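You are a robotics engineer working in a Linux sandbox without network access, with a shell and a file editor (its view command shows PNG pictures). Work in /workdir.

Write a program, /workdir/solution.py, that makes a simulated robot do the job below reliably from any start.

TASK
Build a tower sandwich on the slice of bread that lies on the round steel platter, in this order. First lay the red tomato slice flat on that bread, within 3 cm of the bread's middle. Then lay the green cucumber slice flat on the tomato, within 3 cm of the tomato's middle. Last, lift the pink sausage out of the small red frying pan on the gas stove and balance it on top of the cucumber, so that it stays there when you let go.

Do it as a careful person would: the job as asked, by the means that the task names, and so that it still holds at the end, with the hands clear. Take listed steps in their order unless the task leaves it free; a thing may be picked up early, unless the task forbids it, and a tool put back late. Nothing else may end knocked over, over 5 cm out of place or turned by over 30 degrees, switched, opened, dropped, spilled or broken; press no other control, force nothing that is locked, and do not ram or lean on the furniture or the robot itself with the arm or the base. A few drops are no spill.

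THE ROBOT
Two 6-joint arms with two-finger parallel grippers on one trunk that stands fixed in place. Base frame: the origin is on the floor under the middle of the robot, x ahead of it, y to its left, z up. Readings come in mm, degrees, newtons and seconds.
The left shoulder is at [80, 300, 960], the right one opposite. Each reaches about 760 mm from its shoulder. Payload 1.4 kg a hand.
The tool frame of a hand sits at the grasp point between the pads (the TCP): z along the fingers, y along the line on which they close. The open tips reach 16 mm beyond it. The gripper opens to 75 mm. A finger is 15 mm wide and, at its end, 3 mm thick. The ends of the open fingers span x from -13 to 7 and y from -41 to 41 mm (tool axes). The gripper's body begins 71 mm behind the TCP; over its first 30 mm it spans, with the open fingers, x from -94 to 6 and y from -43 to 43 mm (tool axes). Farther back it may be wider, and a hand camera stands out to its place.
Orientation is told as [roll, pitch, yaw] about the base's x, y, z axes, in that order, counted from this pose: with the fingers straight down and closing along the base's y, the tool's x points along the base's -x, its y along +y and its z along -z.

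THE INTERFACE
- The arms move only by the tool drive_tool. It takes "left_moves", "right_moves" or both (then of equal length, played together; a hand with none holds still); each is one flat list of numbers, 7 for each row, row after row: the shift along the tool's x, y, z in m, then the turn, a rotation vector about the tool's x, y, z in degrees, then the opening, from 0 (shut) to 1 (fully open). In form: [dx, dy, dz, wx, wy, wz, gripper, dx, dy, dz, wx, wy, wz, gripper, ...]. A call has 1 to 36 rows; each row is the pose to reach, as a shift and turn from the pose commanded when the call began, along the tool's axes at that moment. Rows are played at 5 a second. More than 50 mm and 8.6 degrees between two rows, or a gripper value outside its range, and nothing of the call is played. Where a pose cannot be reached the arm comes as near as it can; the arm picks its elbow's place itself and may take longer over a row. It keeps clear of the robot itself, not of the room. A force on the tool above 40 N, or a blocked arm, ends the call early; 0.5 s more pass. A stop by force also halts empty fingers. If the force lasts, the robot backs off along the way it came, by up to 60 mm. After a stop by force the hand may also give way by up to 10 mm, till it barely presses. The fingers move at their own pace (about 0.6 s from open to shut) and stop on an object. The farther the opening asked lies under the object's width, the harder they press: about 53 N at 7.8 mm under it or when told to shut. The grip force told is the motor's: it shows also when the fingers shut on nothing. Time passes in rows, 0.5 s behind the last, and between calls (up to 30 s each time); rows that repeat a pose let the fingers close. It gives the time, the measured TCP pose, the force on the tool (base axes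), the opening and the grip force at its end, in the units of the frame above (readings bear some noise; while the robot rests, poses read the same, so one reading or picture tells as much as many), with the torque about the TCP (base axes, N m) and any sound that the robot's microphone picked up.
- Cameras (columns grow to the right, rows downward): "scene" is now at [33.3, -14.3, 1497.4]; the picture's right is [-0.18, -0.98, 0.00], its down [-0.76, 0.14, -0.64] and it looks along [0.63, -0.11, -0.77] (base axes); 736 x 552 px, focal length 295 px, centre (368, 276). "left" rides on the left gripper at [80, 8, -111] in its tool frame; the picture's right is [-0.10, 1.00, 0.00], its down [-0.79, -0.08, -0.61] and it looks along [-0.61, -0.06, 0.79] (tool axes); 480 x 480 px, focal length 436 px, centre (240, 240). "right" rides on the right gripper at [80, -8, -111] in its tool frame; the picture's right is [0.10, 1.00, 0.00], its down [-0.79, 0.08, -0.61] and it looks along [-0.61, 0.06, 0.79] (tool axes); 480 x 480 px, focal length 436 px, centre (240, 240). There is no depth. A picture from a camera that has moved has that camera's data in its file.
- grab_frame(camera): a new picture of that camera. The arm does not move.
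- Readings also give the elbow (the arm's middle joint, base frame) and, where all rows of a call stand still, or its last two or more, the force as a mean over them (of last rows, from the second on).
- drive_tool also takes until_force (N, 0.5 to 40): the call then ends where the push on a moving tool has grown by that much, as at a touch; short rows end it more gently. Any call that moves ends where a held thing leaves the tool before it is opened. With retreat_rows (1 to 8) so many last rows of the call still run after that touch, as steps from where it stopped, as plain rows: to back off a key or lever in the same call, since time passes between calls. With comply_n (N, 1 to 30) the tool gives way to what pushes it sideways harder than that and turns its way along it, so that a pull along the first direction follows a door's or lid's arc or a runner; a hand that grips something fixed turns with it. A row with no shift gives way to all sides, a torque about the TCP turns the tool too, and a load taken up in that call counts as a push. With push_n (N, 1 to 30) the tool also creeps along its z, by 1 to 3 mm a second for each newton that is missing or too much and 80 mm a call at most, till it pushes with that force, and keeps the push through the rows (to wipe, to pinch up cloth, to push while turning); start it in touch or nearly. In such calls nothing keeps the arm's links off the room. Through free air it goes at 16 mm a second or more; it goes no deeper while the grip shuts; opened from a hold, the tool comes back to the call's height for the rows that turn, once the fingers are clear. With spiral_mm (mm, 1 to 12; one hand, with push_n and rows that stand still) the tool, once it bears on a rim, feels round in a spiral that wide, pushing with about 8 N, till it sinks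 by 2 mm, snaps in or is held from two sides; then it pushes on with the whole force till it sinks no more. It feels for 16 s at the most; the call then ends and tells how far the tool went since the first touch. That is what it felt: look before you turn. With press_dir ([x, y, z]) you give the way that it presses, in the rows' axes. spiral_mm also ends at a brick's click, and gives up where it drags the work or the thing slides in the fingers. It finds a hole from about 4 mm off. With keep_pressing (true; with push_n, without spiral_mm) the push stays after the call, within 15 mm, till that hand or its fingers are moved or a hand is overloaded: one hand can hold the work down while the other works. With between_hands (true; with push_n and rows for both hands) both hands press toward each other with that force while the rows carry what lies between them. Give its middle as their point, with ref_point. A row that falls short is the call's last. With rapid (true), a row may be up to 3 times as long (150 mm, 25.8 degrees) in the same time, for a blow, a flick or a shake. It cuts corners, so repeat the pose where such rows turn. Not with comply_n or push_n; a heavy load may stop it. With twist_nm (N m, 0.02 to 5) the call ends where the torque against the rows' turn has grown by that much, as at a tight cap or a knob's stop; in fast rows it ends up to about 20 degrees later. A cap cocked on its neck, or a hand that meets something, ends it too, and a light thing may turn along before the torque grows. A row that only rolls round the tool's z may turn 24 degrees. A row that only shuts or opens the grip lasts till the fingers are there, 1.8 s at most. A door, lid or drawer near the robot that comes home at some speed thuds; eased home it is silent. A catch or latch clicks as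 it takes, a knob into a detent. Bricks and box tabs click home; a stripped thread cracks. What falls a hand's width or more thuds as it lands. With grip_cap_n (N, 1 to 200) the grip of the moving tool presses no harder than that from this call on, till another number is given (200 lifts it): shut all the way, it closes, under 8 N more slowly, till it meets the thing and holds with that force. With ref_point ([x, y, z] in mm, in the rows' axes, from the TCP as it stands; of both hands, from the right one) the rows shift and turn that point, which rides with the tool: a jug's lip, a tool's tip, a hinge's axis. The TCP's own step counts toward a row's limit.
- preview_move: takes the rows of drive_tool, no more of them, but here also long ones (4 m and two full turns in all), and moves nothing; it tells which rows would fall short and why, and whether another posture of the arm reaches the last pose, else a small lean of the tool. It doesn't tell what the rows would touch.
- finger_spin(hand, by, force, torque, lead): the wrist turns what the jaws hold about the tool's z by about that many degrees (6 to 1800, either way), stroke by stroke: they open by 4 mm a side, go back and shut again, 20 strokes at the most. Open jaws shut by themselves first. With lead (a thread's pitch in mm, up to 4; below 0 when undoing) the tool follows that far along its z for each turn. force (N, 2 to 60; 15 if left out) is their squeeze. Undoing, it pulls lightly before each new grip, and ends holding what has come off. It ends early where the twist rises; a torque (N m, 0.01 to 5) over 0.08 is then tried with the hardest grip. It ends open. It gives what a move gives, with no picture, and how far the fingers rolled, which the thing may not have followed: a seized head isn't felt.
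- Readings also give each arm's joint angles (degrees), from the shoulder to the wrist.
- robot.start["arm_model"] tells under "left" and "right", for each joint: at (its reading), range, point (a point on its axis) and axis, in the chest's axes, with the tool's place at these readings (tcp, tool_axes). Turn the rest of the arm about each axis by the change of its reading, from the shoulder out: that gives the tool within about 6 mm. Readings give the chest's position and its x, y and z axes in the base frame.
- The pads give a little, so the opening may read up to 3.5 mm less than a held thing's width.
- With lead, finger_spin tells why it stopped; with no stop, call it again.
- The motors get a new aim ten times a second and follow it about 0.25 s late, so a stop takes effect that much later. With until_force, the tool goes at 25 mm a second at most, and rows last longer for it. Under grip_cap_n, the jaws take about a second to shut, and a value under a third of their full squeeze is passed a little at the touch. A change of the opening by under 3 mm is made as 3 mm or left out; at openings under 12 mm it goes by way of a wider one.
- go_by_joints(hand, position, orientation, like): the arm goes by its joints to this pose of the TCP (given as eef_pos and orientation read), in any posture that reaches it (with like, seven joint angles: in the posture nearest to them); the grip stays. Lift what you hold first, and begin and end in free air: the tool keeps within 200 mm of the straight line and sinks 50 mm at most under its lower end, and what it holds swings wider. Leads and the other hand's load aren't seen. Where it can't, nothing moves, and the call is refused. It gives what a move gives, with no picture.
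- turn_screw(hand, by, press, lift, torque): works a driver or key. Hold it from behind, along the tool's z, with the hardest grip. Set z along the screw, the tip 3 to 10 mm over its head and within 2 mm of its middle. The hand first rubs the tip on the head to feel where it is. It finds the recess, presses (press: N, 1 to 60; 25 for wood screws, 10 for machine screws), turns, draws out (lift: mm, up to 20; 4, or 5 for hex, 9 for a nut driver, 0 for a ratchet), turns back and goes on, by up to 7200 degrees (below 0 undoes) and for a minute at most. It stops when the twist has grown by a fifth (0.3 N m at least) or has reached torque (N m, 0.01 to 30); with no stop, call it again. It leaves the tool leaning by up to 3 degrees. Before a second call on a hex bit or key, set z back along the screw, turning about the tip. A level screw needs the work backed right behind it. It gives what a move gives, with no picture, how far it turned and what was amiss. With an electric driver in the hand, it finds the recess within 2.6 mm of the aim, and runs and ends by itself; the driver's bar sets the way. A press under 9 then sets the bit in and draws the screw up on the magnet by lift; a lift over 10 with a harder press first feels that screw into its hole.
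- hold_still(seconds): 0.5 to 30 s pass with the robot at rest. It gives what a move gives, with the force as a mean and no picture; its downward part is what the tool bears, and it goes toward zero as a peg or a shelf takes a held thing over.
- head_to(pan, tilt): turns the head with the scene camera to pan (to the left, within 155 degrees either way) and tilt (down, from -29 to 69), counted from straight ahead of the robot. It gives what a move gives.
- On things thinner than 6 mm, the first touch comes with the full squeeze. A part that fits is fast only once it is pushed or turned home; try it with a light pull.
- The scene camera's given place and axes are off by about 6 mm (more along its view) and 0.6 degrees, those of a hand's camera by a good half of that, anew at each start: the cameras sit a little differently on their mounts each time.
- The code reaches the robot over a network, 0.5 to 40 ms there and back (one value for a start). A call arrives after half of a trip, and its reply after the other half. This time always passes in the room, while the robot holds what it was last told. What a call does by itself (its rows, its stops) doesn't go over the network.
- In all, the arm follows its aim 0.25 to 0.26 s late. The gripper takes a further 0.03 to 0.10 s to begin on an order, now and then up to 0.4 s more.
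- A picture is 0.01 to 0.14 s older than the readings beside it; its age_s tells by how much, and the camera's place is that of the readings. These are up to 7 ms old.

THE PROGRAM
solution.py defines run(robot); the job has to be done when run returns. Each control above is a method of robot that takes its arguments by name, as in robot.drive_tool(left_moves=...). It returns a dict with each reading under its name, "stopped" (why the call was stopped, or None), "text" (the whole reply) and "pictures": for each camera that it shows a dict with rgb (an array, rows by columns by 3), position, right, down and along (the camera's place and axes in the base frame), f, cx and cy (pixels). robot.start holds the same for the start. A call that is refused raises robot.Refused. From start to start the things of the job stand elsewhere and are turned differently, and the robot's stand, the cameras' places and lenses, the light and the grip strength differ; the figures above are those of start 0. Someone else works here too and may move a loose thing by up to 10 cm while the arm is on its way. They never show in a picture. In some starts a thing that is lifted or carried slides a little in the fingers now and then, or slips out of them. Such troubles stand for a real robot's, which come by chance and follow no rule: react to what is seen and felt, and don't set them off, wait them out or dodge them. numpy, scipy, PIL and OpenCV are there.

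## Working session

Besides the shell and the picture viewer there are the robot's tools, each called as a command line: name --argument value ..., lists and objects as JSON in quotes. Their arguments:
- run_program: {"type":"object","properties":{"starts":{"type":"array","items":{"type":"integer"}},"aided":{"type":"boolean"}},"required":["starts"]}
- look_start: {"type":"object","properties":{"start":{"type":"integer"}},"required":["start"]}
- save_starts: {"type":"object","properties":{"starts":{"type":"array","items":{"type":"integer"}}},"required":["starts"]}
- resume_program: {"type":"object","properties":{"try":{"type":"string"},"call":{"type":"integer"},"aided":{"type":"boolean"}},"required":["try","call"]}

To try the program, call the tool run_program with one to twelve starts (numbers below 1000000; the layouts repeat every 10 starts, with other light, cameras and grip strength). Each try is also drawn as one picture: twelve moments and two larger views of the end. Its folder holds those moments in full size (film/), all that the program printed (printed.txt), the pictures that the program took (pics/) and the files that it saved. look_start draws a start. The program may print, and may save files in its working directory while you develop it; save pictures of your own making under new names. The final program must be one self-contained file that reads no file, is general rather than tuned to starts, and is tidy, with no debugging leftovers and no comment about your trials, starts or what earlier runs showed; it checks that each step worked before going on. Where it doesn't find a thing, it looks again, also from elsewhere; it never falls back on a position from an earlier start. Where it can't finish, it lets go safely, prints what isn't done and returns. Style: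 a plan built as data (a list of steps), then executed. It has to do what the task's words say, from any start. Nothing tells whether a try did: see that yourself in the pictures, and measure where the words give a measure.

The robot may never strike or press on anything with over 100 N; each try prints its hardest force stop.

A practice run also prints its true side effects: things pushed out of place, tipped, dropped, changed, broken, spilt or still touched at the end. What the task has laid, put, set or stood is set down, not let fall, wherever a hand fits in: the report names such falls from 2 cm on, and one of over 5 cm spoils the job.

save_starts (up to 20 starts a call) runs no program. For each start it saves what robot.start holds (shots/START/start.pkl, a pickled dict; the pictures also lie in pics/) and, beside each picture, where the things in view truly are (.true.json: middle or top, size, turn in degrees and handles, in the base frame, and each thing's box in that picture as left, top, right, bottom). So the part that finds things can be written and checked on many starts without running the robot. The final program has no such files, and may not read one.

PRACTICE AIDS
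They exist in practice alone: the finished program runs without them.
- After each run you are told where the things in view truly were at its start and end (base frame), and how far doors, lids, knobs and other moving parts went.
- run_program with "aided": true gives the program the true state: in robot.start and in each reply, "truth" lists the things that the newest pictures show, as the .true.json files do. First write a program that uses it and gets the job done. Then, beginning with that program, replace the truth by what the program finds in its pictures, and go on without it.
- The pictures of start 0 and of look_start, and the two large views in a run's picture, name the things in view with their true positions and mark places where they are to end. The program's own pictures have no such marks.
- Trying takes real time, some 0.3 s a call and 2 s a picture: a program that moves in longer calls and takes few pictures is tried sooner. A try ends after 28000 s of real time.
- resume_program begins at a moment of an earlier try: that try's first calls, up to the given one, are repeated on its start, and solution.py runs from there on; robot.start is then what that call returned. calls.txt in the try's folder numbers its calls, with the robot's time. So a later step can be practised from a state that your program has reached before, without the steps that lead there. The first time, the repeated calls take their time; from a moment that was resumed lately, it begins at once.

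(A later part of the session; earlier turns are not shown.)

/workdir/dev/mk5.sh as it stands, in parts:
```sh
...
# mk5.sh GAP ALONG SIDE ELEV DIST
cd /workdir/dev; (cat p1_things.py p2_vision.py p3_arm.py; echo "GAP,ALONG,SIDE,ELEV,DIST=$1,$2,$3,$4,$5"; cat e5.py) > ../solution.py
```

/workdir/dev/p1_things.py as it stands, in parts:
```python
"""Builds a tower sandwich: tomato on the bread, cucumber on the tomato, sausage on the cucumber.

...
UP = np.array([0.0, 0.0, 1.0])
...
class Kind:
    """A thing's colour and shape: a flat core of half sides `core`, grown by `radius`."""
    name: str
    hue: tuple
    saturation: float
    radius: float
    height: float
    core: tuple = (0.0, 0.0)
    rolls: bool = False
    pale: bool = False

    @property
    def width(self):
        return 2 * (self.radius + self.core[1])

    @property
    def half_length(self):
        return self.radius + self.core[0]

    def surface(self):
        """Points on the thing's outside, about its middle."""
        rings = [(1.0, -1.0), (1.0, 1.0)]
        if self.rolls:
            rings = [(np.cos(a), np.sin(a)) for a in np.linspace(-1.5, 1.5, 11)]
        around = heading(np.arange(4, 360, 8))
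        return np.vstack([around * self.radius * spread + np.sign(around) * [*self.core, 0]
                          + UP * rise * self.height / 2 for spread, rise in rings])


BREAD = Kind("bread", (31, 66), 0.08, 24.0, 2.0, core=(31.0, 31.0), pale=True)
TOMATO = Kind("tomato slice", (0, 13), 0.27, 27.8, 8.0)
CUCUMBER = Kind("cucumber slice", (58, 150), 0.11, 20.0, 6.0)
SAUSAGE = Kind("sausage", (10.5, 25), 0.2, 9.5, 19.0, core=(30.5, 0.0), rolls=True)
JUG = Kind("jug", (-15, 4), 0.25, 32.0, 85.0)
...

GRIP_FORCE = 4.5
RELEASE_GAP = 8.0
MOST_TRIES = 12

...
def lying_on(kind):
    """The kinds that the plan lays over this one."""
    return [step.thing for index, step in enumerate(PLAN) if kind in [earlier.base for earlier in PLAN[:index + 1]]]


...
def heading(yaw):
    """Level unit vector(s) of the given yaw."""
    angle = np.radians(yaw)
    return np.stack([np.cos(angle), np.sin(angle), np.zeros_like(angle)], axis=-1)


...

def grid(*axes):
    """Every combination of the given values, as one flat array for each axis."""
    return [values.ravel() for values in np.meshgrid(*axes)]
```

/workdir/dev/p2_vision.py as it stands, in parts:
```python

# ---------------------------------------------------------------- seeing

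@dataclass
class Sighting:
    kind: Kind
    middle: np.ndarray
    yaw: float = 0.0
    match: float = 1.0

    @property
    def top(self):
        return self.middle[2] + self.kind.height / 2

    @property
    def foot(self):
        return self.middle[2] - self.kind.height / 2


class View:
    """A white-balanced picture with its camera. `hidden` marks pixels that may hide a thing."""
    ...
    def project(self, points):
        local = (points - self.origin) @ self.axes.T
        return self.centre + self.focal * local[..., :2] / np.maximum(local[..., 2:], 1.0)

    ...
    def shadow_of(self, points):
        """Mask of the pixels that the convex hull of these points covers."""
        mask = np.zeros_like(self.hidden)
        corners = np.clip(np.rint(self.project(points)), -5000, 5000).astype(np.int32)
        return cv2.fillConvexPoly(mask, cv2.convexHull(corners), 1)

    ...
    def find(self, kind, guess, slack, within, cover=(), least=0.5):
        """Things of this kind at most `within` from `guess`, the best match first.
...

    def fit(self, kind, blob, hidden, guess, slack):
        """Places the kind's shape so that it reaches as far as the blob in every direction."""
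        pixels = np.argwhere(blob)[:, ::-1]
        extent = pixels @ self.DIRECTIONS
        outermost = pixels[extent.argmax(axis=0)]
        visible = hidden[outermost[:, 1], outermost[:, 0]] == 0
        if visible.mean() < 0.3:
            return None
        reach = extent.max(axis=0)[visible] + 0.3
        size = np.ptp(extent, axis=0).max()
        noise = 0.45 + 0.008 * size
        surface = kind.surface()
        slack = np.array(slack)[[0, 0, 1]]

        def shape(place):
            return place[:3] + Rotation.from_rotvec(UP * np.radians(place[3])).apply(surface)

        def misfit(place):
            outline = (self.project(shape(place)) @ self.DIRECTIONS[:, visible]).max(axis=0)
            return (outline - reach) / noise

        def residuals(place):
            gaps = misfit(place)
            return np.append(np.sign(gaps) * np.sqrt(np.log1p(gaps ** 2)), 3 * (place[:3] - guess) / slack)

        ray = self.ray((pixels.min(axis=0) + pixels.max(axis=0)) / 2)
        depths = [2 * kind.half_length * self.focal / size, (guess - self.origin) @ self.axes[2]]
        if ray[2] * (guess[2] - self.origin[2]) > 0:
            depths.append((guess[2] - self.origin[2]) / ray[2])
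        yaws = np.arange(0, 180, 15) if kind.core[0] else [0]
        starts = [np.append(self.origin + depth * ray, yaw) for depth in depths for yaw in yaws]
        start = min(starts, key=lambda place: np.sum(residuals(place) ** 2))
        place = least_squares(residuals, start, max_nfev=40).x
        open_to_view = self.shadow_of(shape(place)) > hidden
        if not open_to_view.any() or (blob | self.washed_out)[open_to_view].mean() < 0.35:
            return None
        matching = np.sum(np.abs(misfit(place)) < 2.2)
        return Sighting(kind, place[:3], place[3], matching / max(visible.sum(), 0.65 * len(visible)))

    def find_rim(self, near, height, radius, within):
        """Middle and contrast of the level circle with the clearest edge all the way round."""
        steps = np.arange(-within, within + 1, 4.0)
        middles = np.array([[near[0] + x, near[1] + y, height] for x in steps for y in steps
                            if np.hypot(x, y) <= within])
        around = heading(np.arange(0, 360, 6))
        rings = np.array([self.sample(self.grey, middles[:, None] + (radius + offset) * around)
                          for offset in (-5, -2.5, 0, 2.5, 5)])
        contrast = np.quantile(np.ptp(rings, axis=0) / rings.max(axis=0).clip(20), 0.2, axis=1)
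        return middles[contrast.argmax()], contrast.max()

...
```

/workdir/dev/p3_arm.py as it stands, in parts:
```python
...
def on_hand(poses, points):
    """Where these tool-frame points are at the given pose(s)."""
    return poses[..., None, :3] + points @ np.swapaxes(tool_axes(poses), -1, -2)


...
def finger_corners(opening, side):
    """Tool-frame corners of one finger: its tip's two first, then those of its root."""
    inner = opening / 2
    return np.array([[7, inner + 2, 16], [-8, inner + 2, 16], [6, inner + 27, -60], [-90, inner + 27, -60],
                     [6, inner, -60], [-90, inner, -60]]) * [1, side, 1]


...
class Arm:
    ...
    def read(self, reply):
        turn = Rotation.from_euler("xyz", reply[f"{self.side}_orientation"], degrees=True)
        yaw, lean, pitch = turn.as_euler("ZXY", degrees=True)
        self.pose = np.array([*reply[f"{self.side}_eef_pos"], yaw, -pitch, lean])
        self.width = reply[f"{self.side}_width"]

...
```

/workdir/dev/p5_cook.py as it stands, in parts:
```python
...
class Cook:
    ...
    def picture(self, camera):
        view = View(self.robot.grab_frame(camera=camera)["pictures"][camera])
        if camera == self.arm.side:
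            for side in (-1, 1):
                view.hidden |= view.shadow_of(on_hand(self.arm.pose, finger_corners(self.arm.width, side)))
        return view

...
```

View /workdir/view/a.png

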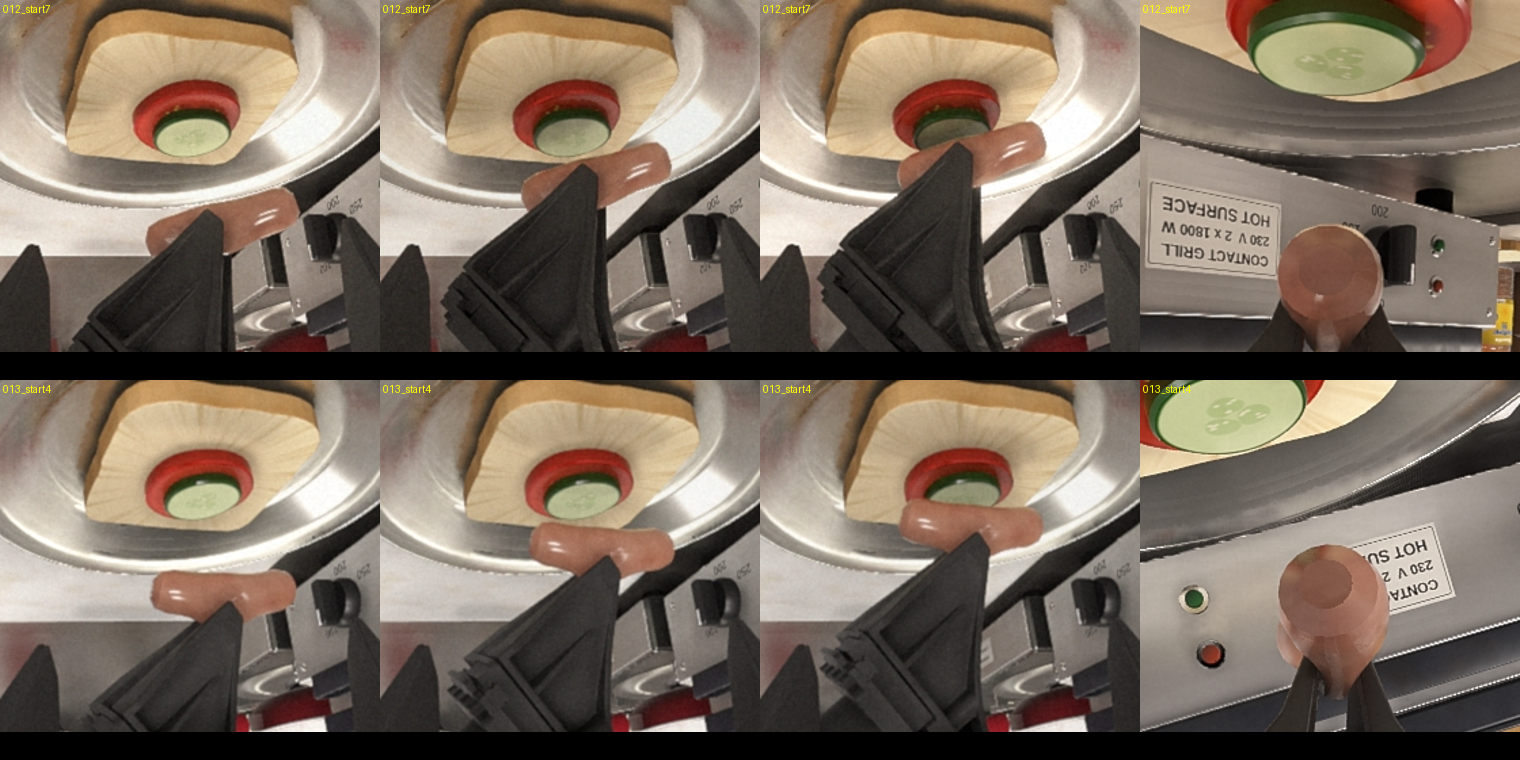

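```bash
cd /workdir/dev; mkdir -p old1; cp p?_*.py old1/; python3 - <<'E'
def sub(f,a,b):
    s=open(f).read(); assert s.count(a)==1,(f,a,s.count(a)); open(f,'w').write(s.replace(a,b))
# ---------------- things
sub('p1_things.py','''    """A thing's colour and shape: a flat core of half sides `core`, grown by `radius`."""''',
'''    """A thing's colour and shape: a flat core of half sides `core`, grown by `radius`.

    `pinch` is the opening at which the fingers hold it firmly without harming it.
    """''')
sub('p1_things.py','''    rolls: bool = False
''','''    pinch: float = 0.0
    rolls: bool = False
''')
sub('p1_things.py','0.27, 27.8, 8.0)','0.27, 27.8, 8.0, pinch=48.0)')
sub('p1_things.py','0.11, 20.0, 6.0)','0.11, 20.0, 6.0, pinch=39.0)')
sub('p1_things.py','core=(30.5, 0.0), rolls','core=(30.5, 0.0), pinch=12.5, rolls')
sub('p1_things.py','''GRIP_FORCE = 4.5
RELEASE_GAP = 8.0
''','''GRIP_FORCE = 4.0
LOOKING_GAP, RELEASE_GAP = 14.0, 5.0
''')
sub('p1_things.py','''b[1]))

def grid''','''b[1]))


def grid''')
sub('p1_things.py','''np.meshgrid(*axes)]

''','''np.meshgrid(*axes)]''')
open('p1_things.py','a').write('\n')
# ---------------- vision
sub('p2_vision.py','''class Sighting:
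    kind: Kind
    middle: np.ndarray
    yaw: float = 0.0
    match: float = 1.0
''','''class Sighting:
    """Where a thing was seen; `spread` is the covariance of its middle as the camera sees it."""
    kind: Kind
    middle: np.ndarray
    yaw: float = 0.0
    match: float = 1.0
    spread: np.ndarray = None
    normal: np.ndarray = None
''')
s=open('p2_vision.py').read()
a=s.index('    def fit(self'); b=s.index('    def find_rim')
s=s[:a]+'''    def fit(self, kind, blob, hidden, guess, slack):
        """Places the kind's shape so that it reaches as far as the blob in every direction.

        Besides place and yaw, a small slant of the thing and a fringe round the blob are fitted.
        """
        pixels = np.argwhere(blob)[:, ::-1]
        extent = pixels @ self.DIRECTIONS
        outermost = pixels[extent.argmax(axis=0)]
        visible = hidden[outermost[:, 1], outermost[:, 0]] == 0
        if visible.mean() < 0.3:
            return None
        reach = extent.max(axis=0)[visible] + 0.3
        size = np.ptp(extent, axis=0).max()
        noise = 0.45 + 0.008 * size
        surface = kind.surface()
        expected = np.array([*guess, 0, 0, 0, 0])
        leeway = np.array([slack[0] / 3, slack[0] / 3, slack[1] / 3, np.inf, SLANT, SLANT, FRINGE])

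        def turn(state):
            return Rotation.from_euler("zxy", state[3:6], degrees=True)

        def shape(state):
            return state[:3] + turn(state).apply(surface)

        def misfit(state):
            outline = (self.project(shape(state)) @ self.DIRECTIONS[:, visible]).max(axis=0)
            return (outline + state[6] - reach) / noise

        def residuals(state):
            gaps = misfit(state)
            return np.append(np.sign(gaps) * np.sqrt(np.log1p(gaps ** 2)), (state - expected) / leeway)

        ray = self.ray((pixels.min(axis=0) + pixels.max(axis=0)) / 2)
        depths = [2 * kind.half_length * self.focal / size, (guess - self.origin) @ self.axes[2]]
        if ray[2] * (guess[2] - self.origin[2]) > 0:
            depths.append((guess[2] - self.origin[2]) / ray[2])
        yaws = np.arange(0, 180, 15) if kind.core[0] else [0]
        starts = [np.array([*self.origin + depth * ray, yaw, 0, 0, 0]) for depth in depths for yaw in yaws]
        start = min(starts, key=lambda state: np.sum(residuals(state) ** 2))
        state = start + least_squares(lambda change: residuals(start + change), 0 * start, max_nfev=40).x
        open_to_view = self.shadow_of(shape(state)) > hidden
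        if not open_to_view.any() or (blob | self.washed_out)[open_to_view].mean() < 0.35:
            return None
        match = np.sum(np.abs(misfit(state)) < 2.2) / max(visible.sum(), 0.65 * len(visible))
        doubt = 0.025 * (state[:3] - self.origin)
        spread = (np.outer(doubt, doubt) + np.eye(3) * (0.025 * kind.half_length) ** 2) / max(match, 0.1) ** 4
        return Sighting(kind, state[:3], state[3], match, spread, turn(state).apply(UP))

'''+s[b:]
s=s.replace('''# ---------------------------------------------------------------- seeing
''','''# ---------------------------------------------------------------- seeing

SLANT, FRINGE = 3.0, 0.4

''')
open('p2_vision.py','w').write(s)
E
cat > t_fit.py <<'E'
import pickle,sys,time
exec(''.join(open(f).read() for f in ('p1_things.py','p2_vision.py','p3_arm.py')))
np.set_printoptions(suppress=True,precision=1,linewidth=200)
def T(o): return {t['name'].split()[-1]:np.array(t['centre']) for t in o['truth'] if not('bread' in t['name'] and (t['centre'][2]>900 or t['centre'][1]>200))}
def view(o,cam,pose,w):
    v=View(o['pictures'][cam])
    for side in(-1,1): v.hidden|=v.shadow_of(on_hand(pose,finger_corners(w,side)))
    return v
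for r in ('010_start8','012_start7','013_start4'):
    L=pickle.load(open(f'/workdir/runs/{r}/exp.pkl','rb'))
    for k,e in enumerate(L[:5]):
        t=T(e['left']); h=heading(e['pose'][3]); B=np.array([h,np.cross(UP,h),UP]); line=f"{r[-6:]} gap{t['sausage'][2]-t['cucumber'][2]-13.5:3.0f}"
        for cam,pose,w in(('left',e['lpose'],75),('right',e['pose'],e['w'])):
            v=view(e[cam],cam,pose,w)
            c=v.find(CUCUMBER,t['cucumber'],(60,25),60,[SAUSAGE]); s=v.find(SAUSAGE,t['sausage'],(60,25),60)
            line+=f' | {cam[0]} '
            for f,n in((c,'cucumber'),(s,'sausage')): line+=(f"{B@(f[0].middle-t[n])} m{f[0].match:.1f} p{np.degrees(-f[0].normal@h):.0f} " if f else 'None ')
            if c and s:
                d=(s[0].middle-t['sausage'])-(c[0].middle-t['cucumber']); ray=c[0].middle-v.origin
                if cam=='left': line+=f"=> {B@(d-ray*(d@B[1])/(ray@B[1]))}"
        print(' '.join(line.split()))
E
python3 t_fit.py
```

```text
start8 gap 22 | l [-10.2 -12.2 -0.4] m0.6 p1 [-5.6 -1.1 9.7] m1.0 p-2 => [-1.2 -0. -3.2] | r [17.2 14.2 -0.3] m0.9 p-2 [ 2.3 13.6 2. ] m0.7 p-7
start8 gap 16 | l None [-5.9 -1.8 8.8] m1.0 p-2 | r [17.1 13.1 0.3] m0.8 p-3 [ 0.5 14. 2.8] m0.8 p-7
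start8 gap 14 | l None [-2.4 6.8 14.5] m0.9 p-2 | r [16.3 13.4 0.5] m0.9 p-5 [ 0.4 12.7 1.8] m0.8 p-5
start8 gap 8 | l None [-6.3 8.8 10.6] m0.8 p-3 | r [23.9 13. -3.7] m0.6 p-1 [-9.6 12.3 6.2] m0.6 p-6
start8 gap 4 | l None [-5.4 -1.9 9. ] m0.9 p-1 | r [23.6 12.9 -3.6] m0.6 p-2 [-10.6 11.5 8.8] m0.7 p-9
start7 gap 42 | l [-8. -4.5 -4.4] m1.0 p-2 [-0.2 12.7 1.4] m0.9 p-0 => [ 2. -0. -4.3] | r [9.4 4. 8.6] m0.8 p-2 [-11.4 3.2 9.5] m0.6 p-1
start7 gap 16 | l [-8.6 -6.9 -6.4] m1.0 p-3 [-2.5 10.5 1.1] m0.9 p2 => [ 0.3 0. -2.8] | r [7.9 5.4 6.4] m0.9 p4 [-9.9 4.2 8. ] m0.7 p-1
start7 gap 12 | l [-9.1 -8. -7. ] m0.8 p-1 [-3.2 7.9 -0.3] m0.9 p2 => [ 0.5 0. -2.7] | r [5.3 5.5 6.6] m0.9 p0 [-10.5 3.4 8.1] m0.7 p-1
start7 gap 8 | l [-9.8 -9.6 -9.1] m0.8 p-1 [-3.6 9. 0.6] m0.9 p2 => [-0.1 0. -1.3] | r [3.8 5.9 7.1] m0.9 p-2 [-9.8 6.6 7.9] m0.7 p-1
start7 gap 6 | l None [-3.4 9.6 0.5] m0.9 p2 | r [4.3 4.8 7.1] m0.9 p-2 [-9.8 2.4 8. ] m0.6 p-1
start4 gap 44 | l [ -3. -8.3 -19.4] m0.9 p-6 [ -2.9 7. -13.7] m0.9 p-7 => [ 5.8 0. -4.2] | r [10.6 10.2 5.4] m1.0 p0 [-17.6 10.8 10.8] m0.9 p-1
start4 gap 22 | l [ -3.2 -8.2 -19.9] m0.9 p-5 [ -5.2 6.4 -12. ] m0.9 p-5 => [ 3.5 0. -1.6] | r [9.8 8.7 7.6] m0.9 p-1 [-18.9 4.3 10.5] m0.9 p-0
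start4 gap 14 | l [ -3.4 -7.7 -21.5] m0.6 p-1 [ -7.7 10.6 -10.2] m0.9 p-8 => [ 2.5 -0. -0.8] | r [6.3 7.5 8.6] m0.9 p0 [-14.8 10.8 9.3] m0.9 p-1
start4 gap 10 | l [ -0.3 -13.4 -24.4] m0.6 p-4 [ -8. 9.8 -11.4] m0.9 p-7 => [ 1.2 -0. -2.3] | r [8.1 6.8 7.2] m0.9 p-0 [-20.6 8.4 11.1] m0.8 p1
start4 gap 8 | l None [ -8.7 8.9 -11.1] m0.9 p-6 | r [8.1 6.5 7. ] m0.8 p0 [-17.4 9.2 10.2] m0.9 p-1
```

```bash
cd /workdir/dev; cat > data.py <<'E'
import pickle,glob,sys
exec(''.join(open(f'/workdir/dev/{f}').read() for f in ('p1_things.py','p2_vision.py','p3_arm.py')))
np.set_printoptions(suppress=True,precision=1,linewidth=200)
K={'bread':BREAD,'tomato':TOMATO,'cucumber':CUCUMBER,'sausage':SAUSAGE}
def T(o): return {t['name'].split()[-1]:t for t in o.get('truth') or [] if t['name'].split()[-1] in K and not('bread' in t['name'] and (t['centre'][2]>900 or t['centre'][1]>200))}
def pose(r,side):
    y,l,p=Rotation.from_euler('xyz',r[side+'_orientation'],degrees=True).as_euler('ZXY',degrees=True); return np.array([*r[side+'_eef_pos'],y,-p,l])
def frames(*pats):
    for d in sorted(sum([glob.glob(f'/workdir/runs/{p}*/log.pkl') for p in pats],[])):
        L=pickle.load(open(d,'rb')); last=L[0]; prev=None
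        for r in L[1:]:
            if r['call']!='grab_frame':
                if 'right_eef_pos' in r: last=r
                continue
            for cam,p in r['pictures'].items():
                v=View(p); ps=None
                if cam!='scene':
                    ps=pose(last,cam)
                    for side in(-1,1): v.hidden|=v.shadow_of(on_hand(ps,finger_corners(last[cam+'_width'],side)))
                tr={k:np.array(t['centre'])+(UP*5 if k=='bread' else 0) for k,t in T(r).items()}
                yield dict(run=d.split('/')[-2],n=r['n'],cam=cam,view=v,truth=tr,full=T(r),last=last,pose=ps,rgb=p['rgb'])
E
cat > t_size.py <<'E'
exec(open('data.py').read())
from collections import defaultdict
R=defaultdict(list)
for f in frames(*sys.argv[1:]):
    if f['cam']=='scene': continue
    v=f['view']
    for k,c in f['truth'].items():
        u=v.project(c)
        if not(30<u[0]<450 and 30<u[1]<400) or np.linalg.norm(c-v.origin)<160 or np.linalg.norm(c-v.origin)>400: continue
        s=v.find(K[k],c,(200,200),50,lying_on(K[k]),least=0.85)
        if s: R[k,f['run'].split('_')[1]].append(np.linalg.norm(s[0].middle-v.origin)/np.linalg.norm(c-v.origin))
for k in K:
    print(k,*[f"{r[5:]}:{np.median(x):.3f}({len(x)})" for (kk,r),x in sorted(R.items()) if kk==k],'mean',np.mean([np.median(x) for (kk,r),x in R.items() if kk==k]).round(3))
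E
time python3 t_size.py 008 009
```

```text
bread 0:1.025(8) 2:1.016(15) 4:0.994(16) 7:1.022(3) 8:1.025(8) mean 1.016
tomato 0:1.016(16) 2:0.986(20) 4:0.982(19) 7:0.925(37) 8:0.980(13) mean 0.978
cucumber 0:1.022(11) 2:1.024(9) 4:1.042(14) 7:0.928(10) 8:0.997(6) mean 1.002
sausage 0:1.019(10) 2:0.977(9) 4:1.053(2) 7:0.957(4) 8:0.991(5) mean 0.999
real	0m32.759s
user	0m48.026s
sys	0m0.672s
```

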